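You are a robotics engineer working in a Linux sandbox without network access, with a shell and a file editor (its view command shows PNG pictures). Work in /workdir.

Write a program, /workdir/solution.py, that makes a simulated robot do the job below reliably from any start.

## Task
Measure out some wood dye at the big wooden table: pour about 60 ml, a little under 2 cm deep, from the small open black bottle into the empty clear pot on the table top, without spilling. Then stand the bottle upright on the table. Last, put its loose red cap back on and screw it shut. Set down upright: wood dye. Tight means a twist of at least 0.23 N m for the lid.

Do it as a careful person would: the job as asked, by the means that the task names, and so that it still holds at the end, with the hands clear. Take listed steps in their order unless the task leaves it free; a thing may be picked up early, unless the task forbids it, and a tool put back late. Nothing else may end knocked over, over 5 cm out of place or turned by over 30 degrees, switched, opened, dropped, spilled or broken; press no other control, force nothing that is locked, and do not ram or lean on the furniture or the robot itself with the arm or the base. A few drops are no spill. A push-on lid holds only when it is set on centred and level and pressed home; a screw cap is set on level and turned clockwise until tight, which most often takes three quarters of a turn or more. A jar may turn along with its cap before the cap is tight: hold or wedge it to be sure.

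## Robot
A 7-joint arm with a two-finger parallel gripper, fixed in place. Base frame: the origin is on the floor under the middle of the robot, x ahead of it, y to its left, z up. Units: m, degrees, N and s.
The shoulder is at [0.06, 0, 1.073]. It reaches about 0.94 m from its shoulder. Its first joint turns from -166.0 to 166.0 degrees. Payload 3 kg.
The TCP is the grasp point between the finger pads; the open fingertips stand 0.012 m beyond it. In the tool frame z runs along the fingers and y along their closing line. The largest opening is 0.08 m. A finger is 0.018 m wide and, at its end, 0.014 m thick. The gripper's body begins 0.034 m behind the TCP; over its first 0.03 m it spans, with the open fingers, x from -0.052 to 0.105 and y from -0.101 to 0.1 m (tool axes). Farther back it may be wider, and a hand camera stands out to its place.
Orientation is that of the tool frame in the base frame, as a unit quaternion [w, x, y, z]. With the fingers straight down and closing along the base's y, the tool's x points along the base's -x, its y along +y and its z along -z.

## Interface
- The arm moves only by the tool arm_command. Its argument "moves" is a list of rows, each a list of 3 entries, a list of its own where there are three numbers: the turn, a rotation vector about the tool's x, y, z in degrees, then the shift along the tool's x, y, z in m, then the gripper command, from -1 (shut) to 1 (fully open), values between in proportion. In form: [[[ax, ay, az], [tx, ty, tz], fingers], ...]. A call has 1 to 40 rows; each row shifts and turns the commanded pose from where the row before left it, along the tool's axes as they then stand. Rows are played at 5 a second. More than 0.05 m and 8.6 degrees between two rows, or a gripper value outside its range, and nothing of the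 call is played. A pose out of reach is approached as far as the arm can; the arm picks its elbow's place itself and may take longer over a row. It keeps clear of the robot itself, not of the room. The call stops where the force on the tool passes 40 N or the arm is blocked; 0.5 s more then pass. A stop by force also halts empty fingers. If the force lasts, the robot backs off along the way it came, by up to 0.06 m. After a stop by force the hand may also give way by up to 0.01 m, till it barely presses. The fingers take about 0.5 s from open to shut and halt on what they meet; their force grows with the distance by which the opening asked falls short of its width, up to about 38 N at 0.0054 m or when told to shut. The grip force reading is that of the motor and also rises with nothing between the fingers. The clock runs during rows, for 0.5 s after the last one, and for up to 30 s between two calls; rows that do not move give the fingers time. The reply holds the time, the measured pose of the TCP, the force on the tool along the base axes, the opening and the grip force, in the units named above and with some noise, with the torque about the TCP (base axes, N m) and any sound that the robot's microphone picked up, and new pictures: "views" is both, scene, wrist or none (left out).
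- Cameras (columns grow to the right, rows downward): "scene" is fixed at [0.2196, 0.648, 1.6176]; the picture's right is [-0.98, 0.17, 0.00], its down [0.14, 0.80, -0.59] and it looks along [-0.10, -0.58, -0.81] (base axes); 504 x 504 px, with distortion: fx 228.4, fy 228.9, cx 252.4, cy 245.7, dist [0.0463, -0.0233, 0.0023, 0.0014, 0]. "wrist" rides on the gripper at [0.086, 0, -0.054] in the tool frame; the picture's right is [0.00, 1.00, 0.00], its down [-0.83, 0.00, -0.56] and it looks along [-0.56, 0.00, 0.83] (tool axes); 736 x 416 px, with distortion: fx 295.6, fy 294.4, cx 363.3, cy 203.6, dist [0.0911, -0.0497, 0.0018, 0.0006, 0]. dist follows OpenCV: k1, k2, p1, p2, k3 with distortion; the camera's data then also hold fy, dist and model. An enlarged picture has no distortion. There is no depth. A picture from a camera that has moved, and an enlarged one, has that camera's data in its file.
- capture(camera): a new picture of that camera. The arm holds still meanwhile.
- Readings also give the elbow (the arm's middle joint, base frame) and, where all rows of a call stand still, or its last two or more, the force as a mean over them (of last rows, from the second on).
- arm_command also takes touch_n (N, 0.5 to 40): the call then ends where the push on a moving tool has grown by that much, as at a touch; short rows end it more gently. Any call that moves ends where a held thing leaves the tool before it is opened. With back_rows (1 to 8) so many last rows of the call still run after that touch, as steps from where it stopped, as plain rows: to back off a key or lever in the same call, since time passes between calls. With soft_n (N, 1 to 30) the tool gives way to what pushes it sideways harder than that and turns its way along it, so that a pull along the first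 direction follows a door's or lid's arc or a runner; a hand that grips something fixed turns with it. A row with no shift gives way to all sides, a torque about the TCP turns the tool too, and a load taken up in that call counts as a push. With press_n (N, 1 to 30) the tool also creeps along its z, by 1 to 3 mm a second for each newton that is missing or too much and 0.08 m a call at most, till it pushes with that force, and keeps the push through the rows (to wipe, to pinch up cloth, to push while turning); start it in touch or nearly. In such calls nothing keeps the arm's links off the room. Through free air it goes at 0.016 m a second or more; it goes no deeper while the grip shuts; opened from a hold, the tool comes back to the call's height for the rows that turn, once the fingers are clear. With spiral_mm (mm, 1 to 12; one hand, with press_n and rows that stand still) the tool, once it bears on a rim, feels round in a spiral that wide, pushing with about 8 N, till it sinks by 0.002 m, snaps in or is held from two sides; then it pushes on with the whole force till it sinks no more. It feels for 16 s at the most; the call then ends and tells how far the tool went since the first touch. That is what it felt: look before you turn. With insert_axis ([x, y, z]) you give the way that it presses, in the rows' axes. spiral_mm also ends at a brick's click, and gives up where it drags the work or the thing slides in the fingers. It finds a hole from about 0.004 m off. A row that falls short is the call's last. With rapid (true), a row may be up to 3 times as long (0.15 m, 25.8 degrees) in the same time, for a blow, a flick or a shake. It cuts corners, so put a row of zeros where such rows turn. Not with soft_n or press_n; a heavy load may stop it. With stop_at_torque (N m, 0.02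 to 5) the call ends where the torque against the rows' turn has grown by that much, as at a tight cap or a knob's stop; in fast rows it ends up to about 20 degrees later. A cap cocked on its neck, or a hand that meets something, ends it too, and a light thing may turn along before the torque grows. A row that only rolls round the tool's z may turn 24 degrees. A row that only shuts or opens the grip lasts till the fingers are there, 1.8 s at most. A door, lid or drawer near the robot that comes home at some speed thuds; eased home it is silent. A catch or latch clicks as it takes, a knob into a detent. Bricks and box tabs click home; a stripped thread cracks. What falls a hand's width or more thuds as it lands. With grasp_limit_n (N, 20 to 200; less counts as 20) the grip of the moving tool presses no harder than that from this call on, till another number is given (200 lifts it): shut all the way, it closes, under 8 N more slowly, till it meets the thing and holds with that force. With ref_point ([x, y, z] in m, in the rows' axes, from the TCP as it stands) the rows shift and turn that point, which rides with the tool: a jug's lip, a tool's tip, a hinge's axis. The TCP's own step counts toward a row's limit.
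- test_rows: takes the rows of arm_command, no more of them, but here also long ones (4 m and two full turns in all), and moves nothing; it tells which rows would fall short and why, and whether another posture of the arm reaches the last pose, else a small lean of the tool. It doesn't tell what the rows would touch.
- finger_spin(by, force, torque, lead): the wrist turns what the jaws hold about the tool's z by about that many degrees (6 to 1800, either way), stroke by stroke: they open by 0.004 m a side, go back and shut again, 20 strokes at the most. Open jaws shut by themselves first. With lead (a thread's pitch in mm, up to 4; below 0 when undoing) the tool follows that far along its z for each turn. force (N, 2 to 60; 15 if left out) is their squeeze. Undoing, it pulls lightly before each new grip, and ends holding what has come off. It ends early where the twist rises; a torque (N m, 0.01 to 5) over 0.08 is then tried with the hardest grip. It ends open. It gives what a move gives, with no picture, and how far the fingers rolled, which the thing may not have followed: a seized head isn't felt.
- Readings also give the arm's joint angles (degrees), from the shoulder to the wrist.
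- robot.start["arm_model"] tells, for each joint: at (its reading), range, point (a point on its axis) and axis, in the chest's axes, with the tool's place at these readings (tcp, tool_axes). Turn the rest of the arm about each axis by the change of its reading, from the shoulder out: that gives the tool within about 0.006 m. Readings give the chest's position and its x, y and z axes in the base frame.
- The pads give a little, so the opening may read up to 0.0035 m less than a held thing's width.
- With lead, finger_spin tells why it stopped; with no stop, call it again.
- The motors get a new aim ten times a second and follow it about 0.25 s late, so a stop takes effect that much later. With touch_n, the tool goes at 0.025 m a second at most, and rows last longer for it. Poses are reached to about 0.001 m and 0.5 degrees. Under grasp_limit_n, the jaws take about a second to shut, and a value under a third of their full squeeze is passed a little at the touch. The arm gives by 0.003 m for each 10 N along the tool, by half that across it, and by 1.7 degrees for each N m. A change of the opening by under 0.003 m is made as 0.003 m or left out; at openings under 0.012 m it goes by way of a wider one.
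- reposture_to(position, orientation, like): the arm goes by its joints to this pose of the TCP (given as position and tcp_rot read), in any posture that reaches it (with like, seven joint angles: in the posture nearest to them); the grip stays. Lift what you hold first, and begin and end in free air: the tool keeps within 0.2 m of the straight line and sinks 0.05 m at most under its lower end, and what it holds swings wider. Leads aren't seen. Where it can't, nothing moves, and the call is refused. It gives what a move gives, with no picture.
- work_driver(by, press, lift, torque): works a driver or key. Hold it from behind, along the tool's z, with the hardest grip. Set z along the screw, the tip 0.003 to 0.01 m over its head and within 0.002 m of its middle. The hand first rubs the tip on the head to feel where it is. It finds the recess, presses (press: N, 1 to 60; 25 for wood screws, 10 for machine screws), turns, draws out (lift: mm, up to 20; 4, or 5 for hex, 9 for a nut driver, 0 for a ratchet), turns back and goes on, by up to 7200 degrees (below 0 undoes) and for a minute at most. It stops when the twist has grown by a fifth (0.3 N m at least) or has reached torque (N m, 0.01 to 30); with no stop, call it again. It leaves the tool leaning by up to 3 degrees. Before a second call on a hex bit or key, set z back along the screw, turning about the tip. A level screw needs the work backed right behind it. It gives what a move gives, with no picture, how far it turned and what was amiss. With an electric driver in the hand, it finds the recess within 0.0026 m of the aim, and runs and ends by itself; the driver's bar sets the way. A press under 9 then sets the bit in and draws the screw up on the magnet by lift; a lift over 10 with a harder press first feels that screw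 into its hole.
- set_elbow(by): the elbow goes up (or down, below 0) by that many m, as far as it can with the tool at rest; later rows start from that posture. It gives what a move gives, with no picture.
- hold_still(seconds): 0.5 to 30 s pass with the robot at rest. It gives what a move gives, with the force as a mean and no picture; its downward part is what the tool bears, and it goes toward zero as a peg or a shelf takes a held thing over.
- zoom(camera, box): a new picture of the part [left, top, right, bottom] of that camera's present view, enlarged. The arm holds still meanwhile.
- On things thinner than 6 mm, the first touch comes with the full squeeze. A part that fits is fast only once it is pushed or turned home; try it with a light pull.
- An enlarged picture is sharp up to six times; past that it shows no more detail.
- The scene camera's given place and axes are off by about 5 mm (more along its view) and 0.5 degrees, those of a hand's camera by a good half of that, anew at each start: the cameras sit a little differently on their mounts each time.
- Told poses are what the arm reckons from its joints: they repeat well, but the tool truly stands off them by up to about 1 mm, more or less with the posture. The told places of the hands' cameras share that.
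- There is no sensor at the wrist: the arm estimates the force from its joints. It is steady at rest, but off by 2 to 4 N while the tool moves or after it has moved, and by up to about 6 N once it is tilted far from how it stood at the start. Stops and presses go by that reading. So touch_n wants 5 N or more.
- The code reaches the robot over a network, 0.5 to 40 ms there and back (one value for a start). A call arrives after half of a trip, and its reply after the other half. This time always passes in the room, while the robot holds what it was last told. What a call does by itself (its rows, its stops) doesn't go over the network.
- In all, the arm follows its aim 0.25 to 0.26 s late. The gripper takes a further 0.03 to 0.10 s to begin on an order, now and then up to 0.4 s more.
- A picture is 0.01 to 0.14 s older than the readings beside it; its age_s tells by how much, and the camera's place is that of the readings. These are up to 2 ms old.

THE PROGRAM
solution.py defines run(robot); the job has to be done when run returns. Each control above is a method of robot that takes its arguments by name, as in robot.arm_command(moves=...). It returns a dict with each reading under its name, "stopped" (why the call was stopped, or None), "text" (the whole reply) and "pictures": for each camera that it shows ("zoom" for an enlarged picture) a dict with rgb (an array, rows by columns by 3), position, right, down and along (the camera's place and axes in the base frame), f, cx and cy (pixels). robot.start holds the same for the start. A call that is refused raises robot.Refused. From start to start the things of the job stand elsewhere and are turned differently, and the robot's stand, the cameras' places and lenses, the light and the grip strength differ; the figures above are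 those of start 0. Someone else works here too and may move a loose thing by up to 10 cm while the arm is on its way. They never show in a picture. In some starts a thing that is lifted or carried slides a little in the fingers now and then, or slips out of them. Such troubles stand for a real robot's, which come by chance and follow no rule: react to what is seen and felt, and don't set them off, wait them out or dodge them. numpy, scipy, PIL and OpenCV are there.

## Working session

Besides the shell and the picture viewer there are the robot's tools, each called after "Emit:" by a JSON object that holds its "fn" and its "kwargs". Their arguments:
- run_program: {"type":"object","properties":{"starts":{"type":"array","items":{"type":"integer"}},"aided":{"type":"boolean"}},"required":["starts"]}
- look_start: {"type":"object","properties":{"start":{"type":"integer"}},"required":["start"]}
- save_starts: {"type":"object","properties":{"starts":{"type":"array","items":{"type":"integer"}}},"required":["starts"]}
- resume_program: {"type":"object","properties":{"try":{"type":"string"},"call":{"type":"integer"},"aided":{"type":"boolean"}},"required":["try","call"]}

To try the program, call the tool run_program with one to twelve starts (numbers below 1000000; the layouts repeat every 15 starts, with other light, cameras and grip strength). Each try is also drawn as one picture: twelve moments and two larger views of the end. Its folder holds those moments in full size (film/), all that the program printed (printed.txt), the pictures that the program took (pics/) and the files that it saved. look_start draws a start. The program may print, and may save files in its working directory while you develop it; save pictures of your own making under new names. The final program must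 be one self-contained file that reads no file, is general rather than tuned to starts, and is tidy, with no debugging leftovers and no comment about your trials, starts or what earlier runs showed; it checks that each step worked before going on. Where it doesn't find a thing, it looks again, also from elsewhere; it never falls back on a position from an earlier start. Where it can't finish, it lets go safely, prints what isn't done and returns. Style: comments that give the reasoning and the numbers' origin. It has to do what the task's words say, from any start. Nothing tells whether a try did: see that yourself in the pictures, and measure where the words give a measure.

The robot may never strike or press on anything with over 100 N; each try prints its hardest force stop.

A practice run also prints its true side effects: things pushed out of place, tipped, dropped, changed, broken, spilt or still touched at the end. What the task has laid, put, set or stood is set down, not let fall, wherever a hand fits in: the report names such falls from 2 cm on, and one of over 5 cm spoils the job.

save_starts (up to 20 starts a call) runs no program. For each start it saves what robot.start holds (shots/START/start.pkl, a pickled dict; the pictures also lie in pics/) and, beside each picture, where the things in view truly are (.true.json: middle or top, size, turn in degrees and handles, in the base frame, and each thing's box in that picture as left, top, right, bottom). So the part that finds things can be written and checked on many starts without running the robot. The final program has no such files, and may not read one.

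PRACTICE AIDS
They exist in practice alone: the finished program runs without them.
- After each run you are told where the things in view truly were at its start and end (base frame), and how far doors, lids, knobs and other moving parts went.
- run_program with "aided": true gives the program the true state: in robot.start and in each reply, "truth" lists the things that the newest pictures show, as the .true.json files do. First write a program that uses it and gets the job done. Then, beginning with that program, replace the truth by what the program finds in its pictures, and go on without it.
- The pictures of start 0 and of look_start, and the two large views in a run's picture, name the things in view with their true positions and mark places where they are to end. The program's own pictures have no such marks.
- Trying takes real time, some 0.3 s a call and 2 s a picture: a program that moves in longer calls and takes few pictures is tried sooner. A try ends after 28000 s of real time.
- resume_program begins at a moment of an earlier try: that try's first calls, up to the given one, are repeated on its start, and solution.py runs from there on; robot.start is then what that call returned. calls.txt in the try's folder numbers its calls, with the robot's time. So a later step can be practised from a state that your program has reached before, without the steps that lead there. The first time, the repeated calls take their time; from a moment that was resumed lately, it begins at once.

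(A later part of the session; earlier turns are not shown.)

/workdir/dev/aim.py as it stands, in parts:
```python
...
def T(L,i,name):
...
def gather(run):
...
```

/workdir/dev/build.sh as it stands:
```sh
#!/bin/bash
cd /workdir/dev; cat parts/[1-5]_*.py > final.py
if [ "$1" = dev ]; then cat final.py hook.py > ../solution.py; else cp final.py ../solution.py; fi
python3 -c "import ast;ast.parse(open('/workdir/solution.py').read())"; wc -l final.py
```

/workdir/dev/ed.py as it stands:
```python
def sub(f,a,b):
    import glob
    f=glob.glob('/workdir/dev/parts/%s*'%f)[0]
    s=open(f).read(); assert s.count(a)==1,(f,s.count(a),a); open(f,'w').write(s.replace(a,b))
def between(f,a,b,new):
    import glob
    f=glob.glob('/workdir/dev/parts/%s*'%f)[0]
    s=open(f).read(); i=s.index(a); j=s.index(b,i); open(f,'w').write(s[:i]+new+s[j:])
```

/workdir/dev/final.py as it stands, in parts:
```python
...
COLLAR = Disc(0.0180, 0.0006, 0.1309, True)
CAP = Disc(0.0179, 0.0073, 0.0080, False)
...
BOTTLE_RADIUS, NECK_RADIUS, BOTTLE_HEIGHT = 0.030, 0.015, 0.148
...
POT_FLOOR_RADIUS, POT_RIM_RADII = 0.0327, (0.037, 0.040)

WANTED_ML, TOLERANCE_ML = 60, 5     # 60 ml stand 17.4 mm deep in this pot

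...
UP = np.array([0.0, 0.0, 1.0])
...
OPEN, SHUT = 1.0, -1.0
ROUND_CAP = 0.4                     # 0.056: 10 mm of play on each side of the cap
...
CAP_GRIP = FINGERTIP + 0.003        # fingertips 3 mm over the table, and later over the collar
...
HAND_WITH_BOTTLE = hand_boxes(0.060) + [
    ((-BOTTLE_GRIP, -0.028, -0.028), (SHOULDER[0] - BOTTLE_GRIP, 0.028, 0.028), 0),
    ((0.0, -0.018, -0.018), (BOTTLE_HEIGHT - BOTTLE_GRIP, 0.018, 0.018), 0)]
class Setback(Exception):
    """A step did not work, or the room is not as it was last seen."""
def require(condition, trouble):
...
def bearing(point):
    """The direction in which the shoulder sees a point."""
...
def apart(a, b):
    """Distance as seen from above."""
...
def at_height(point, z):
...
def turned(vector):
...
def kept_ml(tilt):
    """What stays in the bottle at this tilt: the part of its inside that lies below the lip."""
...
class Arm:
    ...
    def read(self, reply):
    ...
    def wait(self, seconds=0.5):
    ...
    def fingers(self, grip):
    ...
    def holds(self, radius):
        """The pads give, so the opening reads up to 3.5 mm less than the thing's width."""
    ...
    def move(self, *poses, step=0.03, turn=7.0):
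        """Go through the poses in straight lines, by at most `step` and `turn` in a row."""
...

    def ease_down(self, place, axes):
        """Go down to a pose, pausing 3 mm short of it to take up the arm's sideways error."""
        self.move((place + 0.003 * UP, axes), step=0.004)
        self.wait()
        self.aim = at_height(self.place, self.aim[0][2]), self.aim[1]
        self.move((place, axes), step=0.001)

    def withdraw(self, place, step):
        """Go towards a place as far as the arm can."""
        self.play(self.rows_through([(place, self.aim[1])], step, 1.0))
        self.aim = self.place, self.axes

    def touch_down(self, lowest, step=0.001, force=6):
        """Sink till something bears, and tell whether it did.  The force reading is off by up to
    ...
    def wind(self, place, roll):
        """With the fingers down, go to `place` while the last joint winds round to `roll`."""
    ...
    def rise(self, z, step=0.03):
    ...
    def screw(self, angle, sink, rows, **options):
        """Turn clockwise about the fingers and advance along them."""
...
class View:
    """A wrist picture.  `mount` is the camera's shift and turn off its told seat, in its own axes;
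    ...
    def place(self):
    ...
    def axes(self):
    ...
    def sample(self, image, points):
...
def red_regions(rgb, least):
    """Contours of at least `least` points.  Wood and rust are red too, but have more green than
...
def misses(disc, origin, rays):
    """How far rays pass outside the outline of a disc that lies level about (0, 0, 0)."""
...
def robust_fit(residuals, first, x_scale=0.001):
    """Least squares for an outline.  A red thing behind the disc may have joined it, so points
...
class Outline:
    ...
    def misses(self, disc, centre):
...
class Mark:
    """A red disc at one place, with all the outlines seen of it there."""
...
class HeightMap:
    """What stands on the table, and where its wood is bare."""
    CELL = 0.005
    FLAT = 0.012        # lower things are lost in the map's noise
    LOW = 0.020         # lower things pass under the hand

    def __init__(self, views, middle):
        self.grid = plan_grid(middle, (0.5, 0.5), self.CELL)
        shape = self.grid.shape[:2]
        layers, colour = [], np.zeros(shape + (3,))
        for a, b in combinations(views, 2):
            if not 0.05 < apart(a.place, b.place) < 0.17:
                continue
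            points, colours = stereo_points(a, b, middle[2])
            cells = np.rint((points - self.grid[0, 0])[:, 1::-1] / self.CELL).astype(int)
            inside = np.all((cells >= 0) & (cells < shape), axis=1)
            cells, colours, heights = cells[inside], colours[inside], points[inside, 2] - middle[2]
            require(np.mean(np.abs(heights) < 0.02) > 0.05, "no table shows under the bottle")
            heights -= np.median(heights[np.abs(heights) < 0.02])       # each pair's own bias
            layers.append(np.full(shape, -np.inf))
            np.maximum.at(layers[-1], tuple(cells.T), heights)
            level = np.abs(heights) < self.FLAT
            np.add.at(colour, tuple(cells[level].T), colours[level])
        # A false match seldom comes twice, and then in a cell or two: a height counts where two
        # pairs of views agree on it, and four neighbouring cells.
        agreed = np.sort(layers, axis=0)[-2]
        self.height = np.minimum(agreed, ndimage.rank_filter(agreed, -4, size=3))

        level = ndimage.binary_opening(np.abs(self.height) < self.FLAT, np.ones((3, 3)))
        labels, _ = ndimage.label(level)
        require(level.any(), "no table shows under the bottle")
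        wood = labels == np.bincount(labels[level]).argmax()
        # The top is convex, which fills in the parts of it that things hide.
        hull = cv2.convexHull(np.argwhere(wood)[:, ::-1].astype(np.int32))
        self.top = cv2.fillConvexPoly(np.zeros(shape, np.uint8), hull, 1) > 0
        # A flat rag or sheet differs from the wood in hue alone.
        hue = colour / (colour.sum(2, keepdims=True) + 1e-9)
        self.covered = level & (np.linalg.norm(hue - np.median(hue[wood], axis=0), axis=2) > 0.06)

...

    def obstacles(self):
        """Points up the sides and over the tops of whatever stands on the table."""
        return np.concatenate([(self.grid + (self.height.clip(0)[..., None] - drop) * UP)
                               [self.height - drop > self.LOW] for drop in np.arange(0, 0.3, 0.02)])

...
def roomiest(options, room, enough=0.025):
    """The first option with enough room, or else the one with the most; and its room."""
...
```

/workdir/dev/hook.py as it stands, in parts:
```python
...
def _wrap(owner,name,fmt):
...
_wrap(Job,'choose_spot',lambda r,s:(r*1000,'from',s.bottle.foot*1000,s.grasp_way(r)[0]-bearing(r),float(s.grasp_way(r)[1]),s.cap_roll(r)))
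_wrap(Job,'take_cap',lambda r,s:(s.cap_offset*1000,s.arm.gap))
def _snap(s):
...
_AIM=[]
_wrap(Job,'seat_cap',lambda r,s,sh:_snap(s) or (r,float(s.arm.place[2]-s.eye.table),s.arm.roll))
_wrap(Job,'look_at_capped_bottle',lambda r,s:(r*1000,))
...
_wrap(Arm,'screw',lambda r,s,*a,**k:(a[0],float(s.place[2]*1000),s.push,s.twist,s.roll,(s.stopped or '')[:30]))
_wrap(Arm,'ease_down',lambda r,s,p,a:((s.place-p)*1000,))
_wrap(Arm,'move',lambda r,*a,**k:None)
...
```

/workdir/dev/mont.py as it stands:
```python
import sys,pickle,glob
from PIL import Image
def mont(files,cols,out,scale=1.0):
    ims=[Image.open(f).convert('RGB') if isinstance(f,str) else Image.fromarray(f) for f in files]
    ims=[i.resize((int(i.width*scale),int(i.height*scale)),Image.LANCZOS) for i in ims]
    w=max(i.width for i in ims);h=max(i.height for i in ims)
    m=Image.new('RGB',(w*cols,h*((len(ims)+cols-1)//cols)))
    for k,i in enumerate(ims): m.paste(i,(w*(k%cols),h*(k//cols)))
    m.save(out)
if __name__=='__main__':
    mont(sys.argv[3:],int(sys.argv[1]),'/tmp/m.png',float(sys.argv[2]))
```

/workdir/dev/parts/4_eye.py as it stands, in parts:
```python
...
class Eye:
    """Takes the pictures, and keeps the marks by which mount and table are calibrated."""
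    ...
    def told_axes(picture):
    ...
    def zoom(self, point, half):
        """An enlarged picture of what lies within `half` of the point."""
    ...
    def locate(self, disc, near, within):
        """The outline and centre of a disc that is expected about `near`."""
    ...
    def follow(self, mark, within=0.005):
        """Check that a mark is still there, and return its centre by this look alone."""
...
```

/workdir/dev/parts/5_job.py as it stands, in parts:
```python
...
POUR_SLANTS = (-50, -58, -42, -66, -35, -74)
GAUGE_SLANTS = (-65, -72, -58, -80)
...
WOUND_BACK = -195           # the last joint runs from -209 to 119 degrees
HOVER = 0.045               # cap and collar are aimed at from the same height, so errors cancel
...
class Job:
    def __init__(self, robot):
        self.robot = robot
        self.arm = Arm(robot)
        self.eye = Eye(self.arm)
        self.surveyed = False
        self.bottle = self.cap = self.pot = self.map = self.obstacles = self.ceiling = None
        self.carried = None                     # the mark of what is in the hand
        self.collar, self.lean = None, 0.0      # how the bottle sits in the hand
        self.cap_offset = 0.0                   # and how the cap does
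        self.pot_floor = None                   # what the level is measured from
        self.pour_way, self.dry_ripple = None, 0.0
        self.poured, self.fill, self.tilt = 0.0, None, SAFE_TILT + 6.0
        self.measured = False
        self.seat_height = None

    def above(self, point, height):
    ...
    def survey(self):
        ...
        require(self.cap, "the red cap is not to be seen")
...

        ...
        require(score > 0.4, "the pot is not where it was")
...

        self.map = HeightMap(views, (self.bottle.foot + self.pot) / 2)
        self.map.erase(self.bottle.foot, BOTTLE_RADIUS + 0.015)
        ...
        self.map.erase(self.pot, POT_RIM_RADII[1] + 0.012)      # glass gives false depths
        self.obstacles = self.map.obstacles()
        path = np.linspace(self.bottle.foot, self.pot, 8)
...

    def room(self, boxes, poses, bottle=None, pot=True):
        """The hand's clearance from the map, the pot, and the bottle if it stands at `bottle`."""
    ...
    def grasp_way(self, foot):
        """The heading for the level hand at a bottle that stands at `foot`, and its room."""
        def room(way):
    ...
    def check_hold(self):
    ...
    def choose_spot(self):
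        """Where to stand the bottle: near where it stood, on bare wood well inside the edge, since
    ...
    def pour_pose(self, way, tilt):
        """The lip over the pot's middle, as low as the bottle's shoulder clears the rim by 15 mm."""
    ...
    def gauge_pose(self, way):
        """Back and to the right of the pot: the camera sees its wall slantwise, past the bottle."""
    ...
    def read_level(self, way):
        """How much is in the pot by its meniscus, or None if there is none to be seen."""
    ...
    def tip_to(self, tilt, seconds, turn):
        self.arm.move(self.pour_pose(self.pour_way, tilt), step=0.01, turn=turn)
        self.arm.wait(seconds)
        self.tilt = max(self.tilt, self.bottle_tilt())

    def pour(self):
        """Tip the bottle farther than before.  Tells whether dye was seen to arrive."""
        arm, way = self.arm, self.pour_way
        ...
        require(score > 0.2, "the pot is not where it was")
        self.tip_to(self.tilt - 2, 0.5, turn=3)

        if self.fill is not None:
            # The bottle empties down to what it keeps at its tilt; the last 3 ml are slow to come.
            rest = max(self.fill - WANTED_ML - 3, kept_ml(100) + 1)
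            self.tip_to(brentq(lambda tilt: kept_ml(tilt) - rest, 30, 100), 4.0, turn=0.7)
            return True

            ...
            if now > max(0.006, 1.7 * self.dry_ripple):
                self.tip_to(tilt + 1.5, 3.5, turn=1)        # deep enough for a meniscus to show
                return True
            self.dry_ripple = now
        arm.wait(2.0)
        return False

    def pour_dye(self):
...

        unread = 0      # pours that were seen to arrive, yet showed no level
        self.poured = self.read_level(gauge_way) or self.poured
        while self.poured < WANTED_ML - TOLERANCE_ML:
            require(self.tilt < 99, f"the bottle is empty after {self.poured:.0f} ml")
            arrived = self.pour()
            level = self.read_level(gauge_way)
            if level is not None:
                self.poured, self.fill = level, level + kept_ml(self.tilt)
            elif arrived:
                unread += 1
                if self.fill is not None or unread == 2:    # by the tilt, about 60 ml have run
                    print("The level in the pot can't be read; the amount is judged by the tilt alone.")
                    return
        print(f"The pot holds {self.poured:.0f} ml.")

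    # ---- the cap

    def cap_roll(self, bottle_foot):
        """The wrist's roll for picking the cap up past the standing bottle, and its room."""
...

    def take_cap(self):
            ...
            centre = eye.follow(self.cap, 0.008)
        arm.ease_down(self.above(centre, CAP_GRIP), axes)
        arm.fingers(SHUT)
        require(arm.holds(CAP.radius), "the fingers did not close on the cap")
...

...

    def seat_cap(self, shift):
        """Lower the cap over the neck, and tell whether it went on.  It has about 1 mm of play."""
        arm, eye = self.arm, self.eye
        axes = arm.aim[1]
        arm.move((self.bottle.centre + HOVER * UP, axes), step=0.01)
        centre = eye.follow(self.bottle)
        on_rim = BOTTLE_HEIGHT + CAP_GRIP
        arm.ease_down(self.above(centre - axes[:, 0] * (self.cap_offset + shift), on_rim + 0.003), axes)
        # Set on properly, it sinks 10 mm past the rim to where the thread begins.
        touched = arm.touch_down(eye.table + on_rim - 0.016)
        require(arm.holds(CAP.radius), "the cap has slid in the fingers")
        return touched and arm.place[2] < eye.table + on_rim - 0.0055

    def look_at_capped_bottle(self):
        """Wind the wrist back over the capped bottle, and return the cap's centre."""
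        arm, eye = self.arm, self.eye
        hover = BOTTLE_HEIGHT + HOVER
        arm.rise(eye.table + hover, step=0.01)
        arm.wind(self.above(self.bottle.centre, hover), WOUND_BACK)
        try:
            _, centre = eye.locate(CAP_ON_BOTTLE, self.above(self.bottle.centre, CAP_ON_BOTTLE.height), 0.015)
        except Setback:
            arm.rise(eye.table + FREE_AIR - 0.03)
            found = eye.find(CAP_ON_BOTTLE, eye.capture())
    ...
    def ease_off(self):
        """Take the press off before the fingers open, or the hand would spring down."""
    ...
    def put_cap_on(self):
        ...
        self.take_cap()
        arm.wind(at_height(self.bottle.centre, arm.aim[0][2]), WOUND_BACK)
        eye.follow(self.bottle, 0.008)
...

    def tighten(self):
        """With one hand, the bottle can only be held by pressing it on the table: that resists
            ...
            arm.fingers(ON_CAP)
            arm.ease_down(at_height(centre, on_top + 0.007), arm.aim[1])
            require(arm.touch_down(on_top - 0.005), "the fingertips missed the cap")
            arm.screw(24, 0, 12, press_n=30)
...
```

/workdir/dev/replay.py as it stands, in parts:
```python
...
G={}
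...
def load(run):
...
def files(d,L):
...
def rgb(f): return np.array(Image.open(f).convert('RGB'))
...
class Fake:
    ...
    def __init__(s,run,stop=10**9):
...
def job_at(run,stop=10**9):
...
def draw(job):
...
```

```bash
cd /workdir; grep "follow\|find\|seat_cap\|take_cap" runs/027_start109/notes.txt | cut -c1-130 | awk 'NR<=22 || (NR>=32 && NR<=46)'; python3 - <<'E'
exec(open('/workdir/dev/replay.py').read())
g=pickle.load(open('/workdir/runs/027_start109/aim.pkl','rb'))[0]; mount=g['mount']
for m in g['marks']:
    disc=CAP if m['cap'] else COLLAR
    for o in m['outs']:
        org=o['place']+o['axes']@mount[:3]; rays=o['rays']@(o['axes']@turned(mount[3:])).T
        f=misses(disc,org-m['centre'],rays); r=robust_fit(lambda x:misses(disc,org-x,rays),m['centre'])
        print('cap' if m['cap'] else 'col',len(f),'range %.3f'%np.linalg.norm(org-m['centre']),'rms %.2f'%(1000*np.sqrt(np.mean(f*f))),'free-in-cam',(r.x-m['centre'])@o['axes']*1000)
E
```

```text
#3 find [428.2 379.6 999.3]
#7 follow collar [ 428.   377.9 1000.2] [-2. -0.] table 0.8693 [-0.   0.4  0.2 -5.6 -0.4 -8.4]
#11 follow collar [ 425.3  377.8 1000. ] [0.1 2.8] table 0.8691 [-0.2 -1.1 -0.7 -2.6  0.2 -8.6]
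#17 follow collar [ 425.5  377.7 1000.1] [ 0.6 -0.5] table 0.8692 [-2.3 -0.3  0.9  0.4  6.8 -7.6]
#18 find [495.4 326.5 877.2]
#23 follow collar [425.6 377.5 999.4] [-0.6 -0.8] table 0.8685 [-1.3 -0.8  0.6 -0.3  2.8 -7.1]
#28 follow collar [425.7 377.5 999.1] [-0.4 -0.7] table 0.8682 [-0.9 -3.8  0.1 -9.7  1.1 -5.9]
#47 follow collar [ 425.4  377.2 1000.5] [ 2.5 -1.6] table 0.8696 [ -3.   -3.8  -0.3 -11.1   7.4  -4.6]
#50 follow collar [ 425.4  377.2 1000.3] [ 2.1 -0.3] table 0.8694 [-3.9 -2.   0.4 -4.8 10.2 -4.7]
#53 follow collar [ 425.5  377.2 1000. ] [0.6 1.1] table 0.8691 [-3.4 -1.1  0.5 -1.1  8.7 -4.7]
#56 follow collar [425.7 377.3 999.4] [1.4 1. ] table 0.8685 [-2.9  0.3  0.1  4.   6.9 -4.3]
#177 follow collar [386.5 416.8 999.4] [-0.1 -0.3] table 0.8685 [-2.9  0.2 -0.   3.9  6.8 -4.2]
#183 follow cap [495.6 325.7 876.8] [-0.  -0.2] table 0.8688 [-2.9 -0.2 -0.3  1.8  7.1 -3.2]
#186 follow cap [495.7 325.4 876.8] [ 0.5 -2.1] table 0.8688 [-2.3 -0.2 -0.8  1.3  5.3 -4.3]
#192 take_cap -0.5495 0.0345
#195 follow collar [386.5 417.  999.6] [0.1 0.3] table 0.8687 [-2.4 -0.  -0.6  2.   5.6 -4.3]
#198 follow collar [386.5 417.  999.6] [-0.1 -0.2] table 0.8687 [-2.4 -0.1 -0.6  1.7  5.6 -4.4]
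#202 seat_cap False 0.1636 -195.4
#205 follow collar [386.4 417.4 999.6] [ 0. -0.] table 0.8687 [-2.4 -0.1 -0.6  1.7  5.6 -4.4]
#209 seat_cap False 0.1639 -195.4
#212 follow collar [386.5 417.1 999.6] [ 0. -0.] table 0.8687 [-2.4 -0.1 -0.6  1.7  5.6 -4.4]
#216 seat_cap False 0.1637 -195.3
#263 follow collar [387.9 417.9 999.6] [ 0.2 -0.1] table 0.8687 [-2.3 -0.  -0.6  2.   5.4 -4.1]
#264 find [496.9 325.9 876.7]
#269 follow collar [387.8 418.  999.6] [-0.3 -0.2] table 0.8687 [-2.3 -0.  -0.6  2.2  5.5 -3.9]
#274 follow collar [387.8 417.9 999.6] [-0.  -0.3] table 0.8687 [-2.3 -0.  -0.7  2.1  5.4 -3.6]
#293 follow cap [496.6 325.7 876.8] [-0.1 -0.1] table 0.8688 [-2.2 -0.1 -0.7  1.7  5.  -3.2]
#296 follow cap [496.4 325.6 876.9] [-0.2 -1.9] table 0.8689 [-1.8 -0.4 -1.1  0.6  3.7 -3.5]
#302 take_cap 0.3663 0.0345
#305 follow collar [ 387.6  417.8 1000.1] [-0.5 -0.5] table 0.8692 [-1.5 -0.7 -1.5 -0.7  3.  -3.8]
#308 follow collar [ 387.6  417.8 1000.2] [-0.4 -0.2] table 0.8693 [-1.4 -0.9 -1.6 -1.3  2.5 -4. ]
#312 seat_cap False 0.1626 -194.8
#315 follow collar [ 387.4  417.9 1000.2] [ 0. -0.] table 0.8693 [-1.4 -0.9 -1.6 -1.3  2.5 -4. ]
#319 seat_cap False 0.1626 -195
#322 follow collar [ 387.6  418.  1000.2] [ 0. -0.] table 0.8693 [-1.4 -0.9 -1.6 -1.3  2.5 -4. ]
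#326 seat_cap False 0.1626 -194.9
#329 follow collar [ 387.4  417.9 1000.2] [ 0. -0.] table 0.8693 [-1.4 -0.9 -1.6 -1.3  2.5 -4. ]
col 151 range 0.371 rms 0.92 free-in-cam [ 1.4  0.4 -0.2]
col 204 range 0.298 rms 0.27 free-in-cam [-0.1 -0.4  0.8]
col 204 range 0.300 rms 0.44 free-in-cam [-0.3  0.5  0.1]
col 99 range 0.314 rms 0.20 free-in-cam [-0.9 -0.  -2.8]
col 125 range 0.293 rms 0.36 free-in-cam [-0.2  0.7 -3.9]
col 129 range 0.312 rms 0.29 free-in-cam [ 0.6  0.4 -2.5]
col 128 range 0.227 rms 1.02 free-in-cam [1.5 0.7 2.2]
col 151 range 0.165 rms 0.65 free-in-cam [ 1.2 -0.5  3.2]
col 149 range 0.110 rms 0.31 free-in-cam [ 0.4 -0.2  2. ]
col 170 range 0.067 rms 0.38 free-in-cam [ 0.1 -0.2  1.1]
cap 147 range 0.462 rms 0.41 free-in-cam [ 0.1 -0.4  1.1]
cap 233 range 0.270 rms 0.22 free-in-cam [ 0.2 -0.4  1. ]
cap 235 range 0.126 rms 1.23 free-in-cam [-1.8 -0.2 -0.3]
col 119 range 0.118 rms 0.29 free-in-cam [ 0.2 -0.4  2.2]
col 132 range 0.156 rms 0.18 free-in-cam [-0.  -0.1 -1. ]
col 139 range 0.132 rms 0.13 free-in-cam [-0.1  0.1 -0.6]
```

```bash
cd /workdir; cat > /tmp/s.py <<'E'
exec(open('/workdir/dev/replay.py').read())
R=lambda q:Rotation.from_quat(np.roll(q,-1)).as_matrix()
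S=[];C=[]
for dd in sorted(glob.glob('/workdir/runs/02[67]_*')):
    run=dd.split('/')[-1]; d,L=load(run); N=open(d+'/notes.txt').read().splitlines()
    for n in N:
        if n.split()[1]=='seat_cap' and 'SETB' not in n:
            j=int(n.split()[0][1:])
            # calls: j-5 hold, j-4 zoom, j-3 move, j-2 hold, j-1 move, j touch
            P=np.array(L[j-5][2]['position']); A=R(L[j-5][2]['tcp_rot']); A0=A.copy(); e=[]; c=[]
            for k in range(j-3,j+1):
                P0=P
                for t,s,g in L[k][1].get('moves',[]):
                    P=P+A@np.array(s); A=A@turned(np.radians(t))
                e.append((np.array(L[k][2]['position'])-P)[:2]*1000); c.append((P-P0)[:2]*1000)
            S.append(e); C.append(c)
S=np.array(S); C=np.array(C); np.set_printoptions(precision=2)
print(S.shape); print(np.c_[S.reshape(-1,8),C[:,2]][:10])
X=S.transpose(0,2,1).reshape(-1,4); c=C[:,2].ravel()
print('sd of steps',np.diff(X,axis=1).std(0),'touch-settled',(X[:,3]-X[:,1]).std(),'touch',X[:,3].std()); print('corr with correction',np.polyfit(c,X[:,2]-X[:,1],1),np.polyfit(c,X[:,3]-X[:,1],1),c.std())
print(np.cov(X.T))
E
python3 /tmp/s.py
```

```text
(34, 4, 2)
[[-0.17  0.03 -0.37  0.23  0.39  0.17  0.39  0.36  0.24 -0.13]
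 [-0.33  0.05 -0.33  0.05  0.53  0.51 -0.06  0.11  0.64 -0.36]
 [ 0.13 -0.17  0.03 -0.07  0.26  0.01  0.45 -0.09  0.07 -0.28]
 [-0.13  0.03 -0.03 -0.07 -0.07  0.18 -0.18  0.28  0.14 -0.15]
 [-0.07 -0.1  -0.07 -0.1  -0.34 -0.39  0.26  0.41  0.26  0.29]
 [ 0.64  0.41  0.54  0.31  0.5   0.06 -0.29  0.46 -0.76 -0.15]
 [ 0.26 -0.07  0.26 -0.07 -0.21 -0.08 -0.31  0.03 -0.53 -0.19]
 [ 0.1   0.16 -0.    0.16 -0.41 -0.99 -0.31 -0.29 -0.29 -0.25]
 [-0.14  0.21 -0.14  0.11  0.17  0.03  0.05 -0.27 -0.01 -0.41]
 [-0.01 -0.01 -0.01 -0.01 -0.13 -0.54 -0.33  0.16  0.32 -0.67]]
sd of steps [0.08 0.4  0.32] touch-settled 0.42825740087261044 touch 0.38170978069076716
corr with correction [ 0.41 -0.05] [0.58 0.09] 0.370718721102012
[[0.1  0.08 0.04 0.02]
 [0.08 0.08 0.04 0.02]
 [0.04 0.04 0.16 0.1 ]
 [0.02 0.02 0.1  0.15]]
```

```bash
cd /workdir; grep "survey" runs/027_start10[158]/notes.txt; cat > /tmp/s.py <<'E'
exec(open('/workdir/dev/replay.py').read())
ims=[];keep=pickle.load(open('/tmp/maps.pkl','rb'))
old=G['HeightMap'].__init__; got=[]
def init(s,views,mid): got.append(([dict(rgb=v.rgb,focal=v.focal,centre=v.centre,dist=v.dist,told_place=v.told_place,told_axes=v.told_axes,mount=v.mount.copy(),size=v.size) for v in views],mid)); old(s,views,mid)
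G['HeightMap'].__init__=init
for run in ('027_start101','027_start105','027_start108'):
    i=[int(n.split()[0][1:]) for n in open('/workdir/runs/%s/notes.txt'%run) if n.split()[1]=='survey'][0]
    job=job_at(run,i); print(job.end); ims.append(draw(job)[150:650,150:650]); keep[run,i]=(got[-1],job.bottle.foot,job.cap.foot,job.pot)
pickle.dump(keep,open('/tmp/maps.pkl','wb'))
mont(ims,3,'/tmp/m.png',1)
E
python3 /tmp/s.py
```

```text
runs/027_start101/notes.txt:#62 survey pot [616.  196.6 869.3] ceiling 0.1797
runs/027_start101/notes.txt:#106 survey pot [616.4 196.5 868.9] ceiling 0.1791
runs/027_start105/notes.txt:#62 survey pot [553.  246.8 870.3] ceiling 0.2991
runs/027_start105/notes.txt:#147 survey pot [552.8 246.8 869.9] ceiling 0.1801
runs/027_start108/notes.txt:#42 survey pot [611.1 265.5 869.2] ceiling 0.1797
runs/027_start108/notes.txt:#85 survey pot [610.5 265.8 869.4] ceiling 0.1799
runs/027_start108/notes.txt:#231 survey pot [610.5 265.4 869.8] ceiling 0.1808
runs/027_start108/notes.txt:#274 survey pot [610.5 265.3 869.8] ceiling 0.1787
Setback: there is no room for the hand at the bottle.
(63, 'arm_command')
(63, 'reposture_to')
Setback: there is no room for the hand at the bottle.
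(43, 'arm_command')
```

View /tmp/m.png

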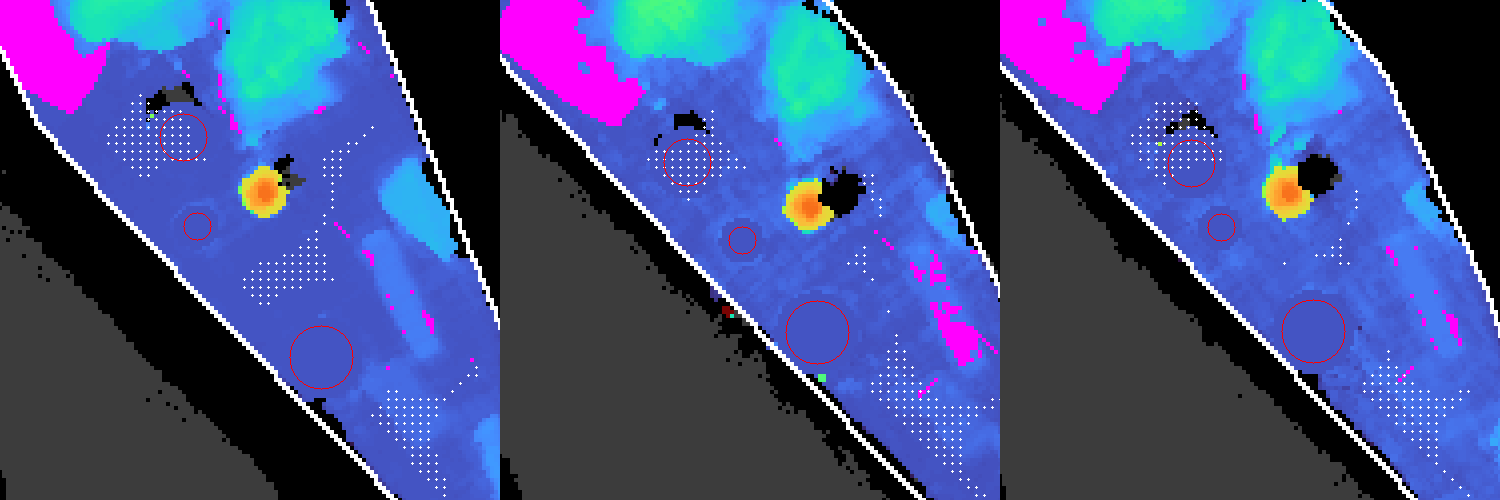

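```bash
cd /workdir; cat > dev/maps.py <<'E'
exec(open('/workdir/dev/replay.py').read())
import io,contextlib,os
os.makedirs('/tmp/maps',exist_ok=True)
old=G['HeightMap'].__init__; got=[]
def init(s,views,mid,*a): got.append(([dict(rgb=v.rgb,focal=v.focal,centre=v.centre,dist=v.dist,told_place=v.told_place,told_axes=v.told_axes,mount=v.mount.copy(),size=v.size) for v in views],mid)); old(s,views,mid,*a)
G['HeightMap'].__init__=init
for dd in sorted(glob.glob('/workdir/runs/'+sys.argv[1])):
    run=dd.split('/')[-1]; got.clear()
    i=[int(n.split()[0][1:]) for n in open(dd+'/notes.txt') if n.split()[1]=='survey' and 'SETB' not in n][0]
    with contextlib.redirect_stdout(io.StringIO()): job=job_at(run,i)
    if got: pickle.dump((got[-1],job.bottle.foot,job.cap.foot,job.pot),open('/tmp/maps/'+run,'wb'))
    else: print(run,'diverged')
E
(python3 dev/maps.py '026_*' & python3 dev/maps.py '027_*'; wait); ls /tmp/maps | wc -l
cat > /tmp/e.py <<'E'
exec(open('/workdir/dev/ed.py').read())
sub('3','''    """What stands on the table, and where its wood is bare."""''','''    """What stands on the table, and where its wood is bare; the discs in `without` are left out."""''')
sub('3','def __init__(self, views, middle):','def __init__(self, views, middle, without):')
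between('3','        # A false match seldom','        level = ndimage.binary_opening(np.abs(self.height)','''        # A false match seldom comes twice, and then only as a speck: a height counts where two pairs
        # of views and four neighbouring cells agree on it, on a patch of 4 cm2 or more.
        agreed = np.sort(layers, axis=0)[-2]
        self.height = np.minimum(agreed, ndimage.rank_filter(agreed, -4, size=3))
        left_out = np.any([apart(self.grid, foot) < radius for foot, radius in without], axis=0)
        self.height[left_out] = 0
        patches, _ = ndimage.label(self.height > self.LOW)
        self.height[(patches > 0) & (np.bincount(patches.ravel())[patches] < 16)] = self.LOW

''')
between('3','        self.covered = level &','    def obstacles','''        odd = np.linalg.norm(hue - np.median(hue[wood], axis=0), axis=2) > 0.06
        self.covered = level & odd & ~left_out

''')
between('5','        self.map = HeightMap(','        self.obstacles = self.map','''        # Bottle and cap are going to be moved, and the pot's glass gives false depths.
        self.map = HeightMap(views, (self.bottle.foot + self.pot) / 2,
                             without=[(self.bottle.foot, BOTTLE_RADIUS + 0.015),
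                                      (self.cap.foot, CAP.radius + 0.010),
                                      (self.pot, POT_RIM_RADII[1] + 0.012)])
''')
E
python3 /tmp/e.py; cat > dev/maps2.py <<'E'
exec(open('/workdir/dev/replay.py').read())
class E: pass
for f in sorted(glob.glob('/tmp/maps/*')):
    (vs,mid),b,c,p=pickle.load(open(f,'rb')); V=[]
    for d in vs: v=View.__new__(View); v.__dict__.update(d); V.append(v)
    m=HeightMap(V,mid,[(b,0.045),(c,0.028),(p,0.052)])
    j=Job.__new__(Job); j.map=m; j.obstacles=m.obstacles(); j.pot=p; j.eye=E(); j.eye.table=mid[2]; j.cap=Mark(CAP,c+0.008*UP); j.bottle=Mark(COLLAR,b+COLLAR.height*UP); j.collar=np.array([0.051,0,0.002]); j.lean=0
    w,g=j.grasp_way(b); s=j.choose_spot()
    pw,pr=roomiest(bearing(p)+np.array(POUR_SLANTS),lambda way:j.room(HAND_WITH_BOTTLE,[j.pour_pose(way,t) for t in range(0,101,10)],pot=False))
    gw,gr=roomiest(bearing(p)+np.array(GAUGE_SLANTS),lambda way:j.room(HAND_WITH_BOTTLE,[j.gauge_pose(way)]))
    near=apart(j.obstacles[:,None],np.linspace(b,p,8)).min(1)<0.2
    print(f[10:],'grasp %.0f %.3f'%(w-bearing(b),g),'spot %.3f cap %.3f'%(apart(s,b),j.cap_roll(s)[1]),'pour %.0f %.3f gauge %.0f %.3f'%(pw-bearing(p),pr,gw-bearing(p),gr),'top %.3f'%(j.obstacles[near,2].max()-mid[2]))
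E
python3 dev/maps2.py
```

```text
20
026_start1 grasp -35 0.050 spot 0.030 cap 0.011 pour -50 0.048 gauge -65 0.050 top 0.149
026_start14 grasp -35 0.028 spot 0.033 cap 0.011 pour -50 0.029 gauge -65 0.050 top 0.149
026_start2 grasp -28 0.032 spot 0.008 cap 0.011 pour -42 0.026 gauge -65 0.050 top 0.150
026_start3 grasp -35 0.050 spot 0.022 cap 0.010 pour -50 0.025 gauge -65 0.050 top 0.149
026_start4 grasp -35 0.050 spot 0.017 cap 0.010 pour -35 0.034 gauge -65 0.050 top 0.149
026_start5 grasp -35 0.050 spot 0.055 cap 0.010 pour -50 0.026 gauge -65 0.050 top 0.150
026_start6 grasp -35 0.050 spot 0.003 cap 0.012 pour -42 0.039 gauge -65 0.050 top 0.150
026_start8 grasp -35 0.040 spot 0.004 cap 0.011 pour -42 0.028 gauge -65 0.050 top 0.150
027_start101 grasp -35 0.030 spot 0.004 cap 0.012 pour -50 0.029 gauge -65 0.050 top 0.150
027_start102 grasp -28 0.028 spot 0.026 cap 0.012 pour -50 0.034 gauge -65 0.050 top 0.149
027_start103 grasp -35 0.050 spot 0.004 cap 0.011 pour -42 0.027 gauge -65 0.050 top 0.150
027_start104 grasp -28 0.031 spot 0.004 cap 0.013 pour -50 0.031 gauge -65 0.050 top 0.149
027_start105 grasp -35 0.039 spot 0.004 cap 0.012 pour -50 0.029 gauge -65 0.050 top 0.150
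027_start106 grasp -35 0.050 spot 0.030 cap 0.010 pour -50 0.048 gauge -65 0.050 top 0.151
027_start107 grasp -28 0.031 spot 0.008 cap 0.011 pour -42 0.028 gauge -65 0.050 top 0.149
027_start108 grasp -35 0.050 spot 0.028 cap 0.011 pour -42 0.040 gauge -65 0.050 top 0.150
027_start109 grasp -35 0.050 spot 0.031 cap 0.010 pour -35 0.035 gauge -65 0.050 top 0.150
027_start110 grasp -35 0.050 spot 0.018 cap 0.011 pour -50 0.029 gauge -65 0.050 top 0.150
027_start111 grasp -35 0.050 spot 0.003 cap 0.013 pour -50 0.026 gauge -65 0.050 top 0.150
027_start112 grasp -35 0.050 spot 0.031 cap 0.010 pour -42 0.035 gauge -65 0.050 top 0.151
```

```bash
cd /workdir; grep "ripple\|tip_to\|liquid" runs/027_start111/notes.txt | tail -16 | tr '\n' ';'; echo; grep "held_collar\|SETB\|tip_to\|touch_down" runs/027_start108/notes.txt | sed -n '8,22p'| tr '\n' ';'; cat > /tmp/s.py <<'E'
exec(open('/workdir/dev/aim.py').read().split("if __name__")[0])
import re
num=lambda s:[float(x) for x in re.findall(r'-?\d+\.?\d*(?:e[-+]?\d+)?',s)]
d,L=load('027_start108'); print()
for i in range(163,186):
    r=L[i][2]; t=T(L,i,'wood dye bottle')
    if 'position' in r and t: print(i,L[i][0][:6],(np.array(t['centre'])-r['position'])@R(r)*1000,r['finger_gap'],t['tilt'],round(np.degrees(np.arccos(min(1,R(r)[2,0]))),1),(r['stopped'] or '')[:30])
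# slides of the bottle over all runs
for dd in sorted(glob.glob('/workdir/runs/02[4567]_*')):
    d,L=load(dd.split('/')[-1]); o=[]
    for i in range(len(L)):
        r=L[i][2]; t=T(L,i,'wood dye bottle')
        if not isinstance(r,str) and 'position' in r and t and 0.055<r['finger_gap']<0.06 and r['finger_force']>10:
            o.append([*((np.array(t['centre'])-r['position'])@R(r)*1000),t['tilt']-np.degrees(np.arccos(min(1,R(r)[2,0])))])
    if o and np.ptp(o,axis=0).max()>3: print(dd[-12:],np.ptp(o,axis=0))
E
python3 /tmp/s.py
```

```text
#129 tip_to 74.24 74.34;#131 ripple 3.797;#133 tip_to 76.24 75.96;#135 ripple 3.743;#137 tip_to 78.24 78.26;#139 ripple 9.813;#141 tip_to 79.74 79.69;#148 liquid_depth None;#157 tip_to 77.69 77.43;#159 tip_to 81.69 81.57;#161 ripple 14.98;#163 tip_to 83.19 83.38;#170 liquid_depth 38.31;#179 tip_to 81.38 81.55;#181 tip_to 85.81 85.85;#188 liquid_depth 61.54;
#146 held_collar [50.7  0.2  2.8] 0.5185;#150 tip_to 70.1 69.86;#152 tip_to 74.1 73.96;#156 tip_to 76.1 76.16;#160 tip_to 78.1 78.17;#175 held_collar [45.8  0.2 -2.6] 9.413;#175 pour_dye SETBACK the bottle has slid in the fingers;#180 held_collar [45.7  0.2 -2.6] 7.933;#182 touch_down False [451.2 490.9 966.3] -0.2;#183 touch_down True [451.1 491.  955.4] 2;#292 held_collar [51.5  0.3  2. ] 0.2946;#295 held_collar [51.   0.4  2.4] 0.3297;#305 held_collar [51.2  0.2  2.3] 0.5212;#309 tip_to 76.17 76.14;#311 tip_to 80.17 80.01;
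163 hold_s [-5.6 -0.6  2.6] 0.0576 78 78.2 
164 arm_co [-8.7  0.6  4.8] 0.0576 5 0.0 
165 arm_co [-9.3  0.1  4.7] 0.0576 5 0.2 
166 arm_co [-9.4  0.1  4.7] 0.0576 5 0.1 
167 arm_co [-8.9 -0.1  5.7] 0.0576 5 0.0 
168 hold_s [-9.  -0.4  5.4] 0.0576 5 0.1 
169 hold_s [-9.  -0.4  5.4] 0.0576 5 0.0 
171 arm_co [-8.9 -0.2  5.3] 0.0576 5 0.0 
172 arm_co [-9.4  0.   4.8] 0.0576 4 0.0 
173 arm_co [-10.2   0.    6.6] 0.0576 51 59.8 
174 hold_s [-10.2   0.1   6.9] 0.0576 51 59.8 
176 arm_co [-10.1   0.2   7.2] 0.0576 0 9.2 
177 arm_co [-10.2  -0.2   6.5] 0.0576 0 9.3 
178 arm_co [-9.9  0.3  6.5] 0.0576 0 9.3 
179 hold_s [-9.7  0.2  6.4] 0.0576 0 9.4 
181 arm_co [-10.   -0.1   6.8] 0.0576 1 8.3 
182 arm_co [-10.5   0.3   6.5] 0.0576 1 8.3 
183 arm_co [-10.6   0.5   6.6] 0.0576 1 8.3 stopped in row 16: the force o
184 arm_co [-10.4  -0.3   7.8] 0.0796 0 8.3 
185 arm_co [-0.9 -0.6 67.6] 0.0796 0 8.3 
027_start107 [4.3 1.8 2.4 1.7]
027_start108 [ 5.8  1.3  5.9 14.4]
027_start112 [1.6 1.1 3.2 1.1]
```

```bash
cd /workdir; cat > /tmp/e.py <<'E'
exec(open('/workdir/dev/ed.py').read())
open('/workdir/dev/parts/4_eye.py','w').write(open('/workdir/dev/parts/4_eye.py').read()) if 0 else None
s=open('/workdir/dev/parts/4_eye.py').read().rstrip('\n')+'''

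    def held_cap_edge(self, offset):
        """How far beyond the TCP the held cap's lower edge is: where the red ends on its near side.
        The cap's axis lies `offset` along the tool's x."""
        depths = np.arange(0.010, 0.030, 0.0002)
        side = np.stack(np.broadcast_arrays(offset + CAP.radius, [[-0.002], [0], [0.002]], depths), -1)
        view = self.zoom(self.arm.place + self.arm.axes @ side.mean(axis=(0, 1)), 0.025)
        _, mask = red_regions(view.rgb, 0)
        red = view.sample(mask, self.arm.place + side @ self.arm.axes.T).any(axis=0)
        require(red[0] and not red.all(), "the cap has slid in the fingers")
        return depths[red.argmin()]


'''
open('/workdir/dev/parts/4_eye.py','w').write(s)
E
python3 /tmp/e.py; cat > /tmp/s.py <<'E'
exec(open('/workdir/dev/aim.py').read().split("if __name__")[0])
class A: pass
o=[]
for dd in sorted(glob.glob('/workdir/runs/02[67]_*')):
    run=dd.split('/')[-1]; g=gather(run); d,L=load(run); F=files(d,L); s=L[0][2]; seat=(s['pictures']['wrist']['position']-np.array(s['position']))@R(s)
    i=g['call']-4; r=L[i-1][2]; pic=dict(L[i][2]['pictures']['zoom'],rgb=rgb(F[i])); e=Eye.__new__(Eye); e.arm=A(); e.arm.place=np.array(r['position']); e.arm.axes=R(r)
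    e.zoom=lambda *a:View(pic,e.arm.place+R(r)@seat,Eye.told_axes(pic),g['mount'])
    edge=e.held_cap_edge(g['offset']); print(run[4:],'%.1f/%.1f/%.1f'%(edge*1000,8-g['d2'][2]*1000,(g['land'][2]-edge-g['table'])*1000),g['ok'],end=' | ')
E
python3 /tmp/s.py
```

```text
start1 16.0/15.2/137.8 True | start14 16.0/15.0/137.5 True | start2 14.8/13.7/138.0 True | start3 15.2/14.9/138.0 True | start4 15.6/15.4/140.4 True | start5 16.2/15.4/137.2 True | start6 16.0/13.7/146.7 False | start8 16.6/15.6/137.8 True | start101 15.4/14.8/138.1 True | start102 20.0/19.3/138.0 False | start103 14.6/13.8/138.7 True | start104 16.2/15.4/146.8 False | start105 14.6/14.8/138.5 True | start106 15.8/14.8/137.9 True | start107 14.2/13.6/147.8 False | start108 15.6/15.2/138.0 True | start109 15.2/14.4/148.4 False | start110 15.6/15.4/137.9 True | start111 15.2/14.5/138.5 True | start112 19.4/19.2/138.4 False | 
```

```bash
cd /workdir; cat > /tmp/e.py <<'E'
exec(open('/workdir/dev/ed.py').read())
between('2','    def ease_down','    def withdraw','')
sub('5','''        arm.ease_down(self.above(centre, CAP_GRIP), axes)
''','''        arm.move((self.above(centre, CAP_GRIP), axes), step=0.004)
''')
between('5','    def seat_cap','    def look_at_capped','''    def seat_cap(self, shift):
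        """Lower the cap over the neck, and tell whether it went on.  It has about 1 mm of play, so
        the collar is looked at from two opposite sides, where the camera's errors cancel."""
        arm, eye = self.arm, self.eye
        centres = []
        for roll in (WOUND_BACK + 180, WOUND_BACK):
            arm.wind(self.bottle.centre + HOVER * UP, roll)
            centres.append(eye.locate(COLLAR, self.bottle.centre, 0.006)[1])
        self.bottle = Mark(COLLAR, np.mean(centres, axis=0))

        edge = eye.held_cap_edge(self.cap_offset)
        require(edge < CAP_GRIP + 0.007, "the cap has slid in the fingers")
        axes, rim = arm.aim[1], eye.table + BOTTLE_HEIGHT
        over = self.bottle.centre - axes[:, 0] * (self.cap_offset + shift)
        arm.move((at_height(over, rim + edge + 0.003), axes), step=0.004)
        arm.touch_down(rim + edge - 0.016)
        # Set on properly, its edge sinks 10 mm past the rim, to where the thread begins.
        seated = arm.place[2] - eye.held_cap_edge(self.cap_offset) < rim - 0.005
        if not seated:
            arm.rise(self.bottle.centre[2] + HOVER, step=0.01)
        return seated

''')
between('5','        arm.wind(at_height(self.bottle.centre, arm.aim[0][2]), WOUND_BACK)','    def tighten','''        arm.wind(at_height(self.bottle.centre, arm.aim[0][2]), WOUND_BACK + 180)
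        eye.follow(self.bottle, 0.008)
        # The jaws centre the cap between them, so a miss mostly lies across them: try both sides.
        for shift in (0, 0, 0.001, -0.001, 0.002, -0.002):
            if self.seat_cap(shift):
                self.carried = None
                return
            print("The cap stood on the rim.")
        raise Setback("the cap does not go on the neck")

    def screw_down(self):
        """Run the cap down its thread, which is two thirds of a turn long and 2.7 mm deep.  If the
        hand does not sink with it, grip anew and repeat; the tightening then has the last word."""
        arm = self.arm
        for _ in range(2):
            if not arm.holds(CAP.radius):
                centre = self.look_at_capped_bottle()
                arm.move((self.above(centre, BOTTLE_HEIGHT - 0.010 + CAP_GRIP), arm.aim[1]), step=0.004)
                arm.fingers(SHUT)
                require(arm.holds(CAP.radius), "the fingers did not close on the cap")
            before = arm.place[2]
            arm.screw(0, 0, 4, press_n=10)
            arm.screw(280, 0, 35, press_n=10)
            sunk = before - arm.place[2]
            self.ease_off()
            arm.fingers(ROUND_CAP)
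            if sunk > 0.0015:
                return

''')
sub('5','''            arm.ease_down(at_height(centre, on_top + 0.007), arm.aim[1])
''','''            arm.move((at_height(centre, on_top + 0.007), arm.aim[1]), step=0.004)
''')
sub('5','''        self.seat_height = None
''','')
sub('5','''        self.arm.wait(seconds)
        self.tilt = max''','''        self.arm.wait(seconds)
        self.check_hold()       # a bottle that sags in the fingers is tilted less than the hand
        self.tilt = max''')
sub('5','''        self.tip_to(self.tilt - 2, 0.5, turn=3)
''','''        arm.move(self.pour_pose(way, self.tilt - 2), step=0.01, turn=3)
''')
sub('5','''the last 3 ml are slow to come.
            rest = max(self.fill - WANTED_ML - 3,''','''the last 4 ml are slow to come.
            rest = max(self.fill - WANTED_ML - 4,''')
sub('1','TOLERANCE_ML = 60, 5','TOLERANCE_ML = 60, 2')
between('5','        unread = 0 ','    # ---- the cap','''        self.poured = self.read_level(gauge_way) or self.poured
        while self.poured < WANTED_ML - TOLERANCE_ML:
            require(self.tilt < 99, f"the bottle is empty after {self.poured:.0f} ml")
            self.pour()
            level = self.read_level(gauge_way)
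            if level is not None:
                self.poured, self.fill = level, level + kept_ml(self.tilt)
            elif self.fill is not None:
                print("The level in the pot can't be read; the amount is judged by the tilt alone.")
                return
        print(f"The pot holds {self.poured:.0f} ml.")

''')
sub('5','''"""Tip the bottle farther than before.  Tells whether dye was seen to arrive."""''','''"""Tip the bottle farther than before."""''')
sub('5','''4.0, turn=0.7)
            return True''','''4.0, turn=0.7)
            return''')
sub('5','''meniscus to show
                return True
            self.dry_ripple = now
        arm.wait(2.0)
        return False
''','''meniscus to show
                return
            self.dry_ripple = now
        arm.wait(2.0)
''')
s=open('/workdir/dev/hook.py').read()
s=s.replace("_wrap(Arm,'ease_down',lambda r,s,p,a:((s.place-p)*1000,))","_wrap(Eye,'held_cap_edge',lambda r,s,o:(float(r*1000),))\n_wrap(Eye,'locate',lambda r,s,d,n,w:((r[1]-n)[:2]*1000,) if w==0.006 else None)")
s=s.replace("_snap(s) or (r,","(r,").replace("_wrap(Job,'take_cap',lambda r,s:(s.cap_offset*1000,","_wrap(Job,'take_cap',lambda r,s:(float(s.cap_offset*1000),")
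open('/workdir/dev/hook.py','w').write(s)
E
python3 /tmp/e.py; grep -n "seat_height\|ease_down" dev/parts/*; dev/build.sh dev
```

```text
1292 final.py
```

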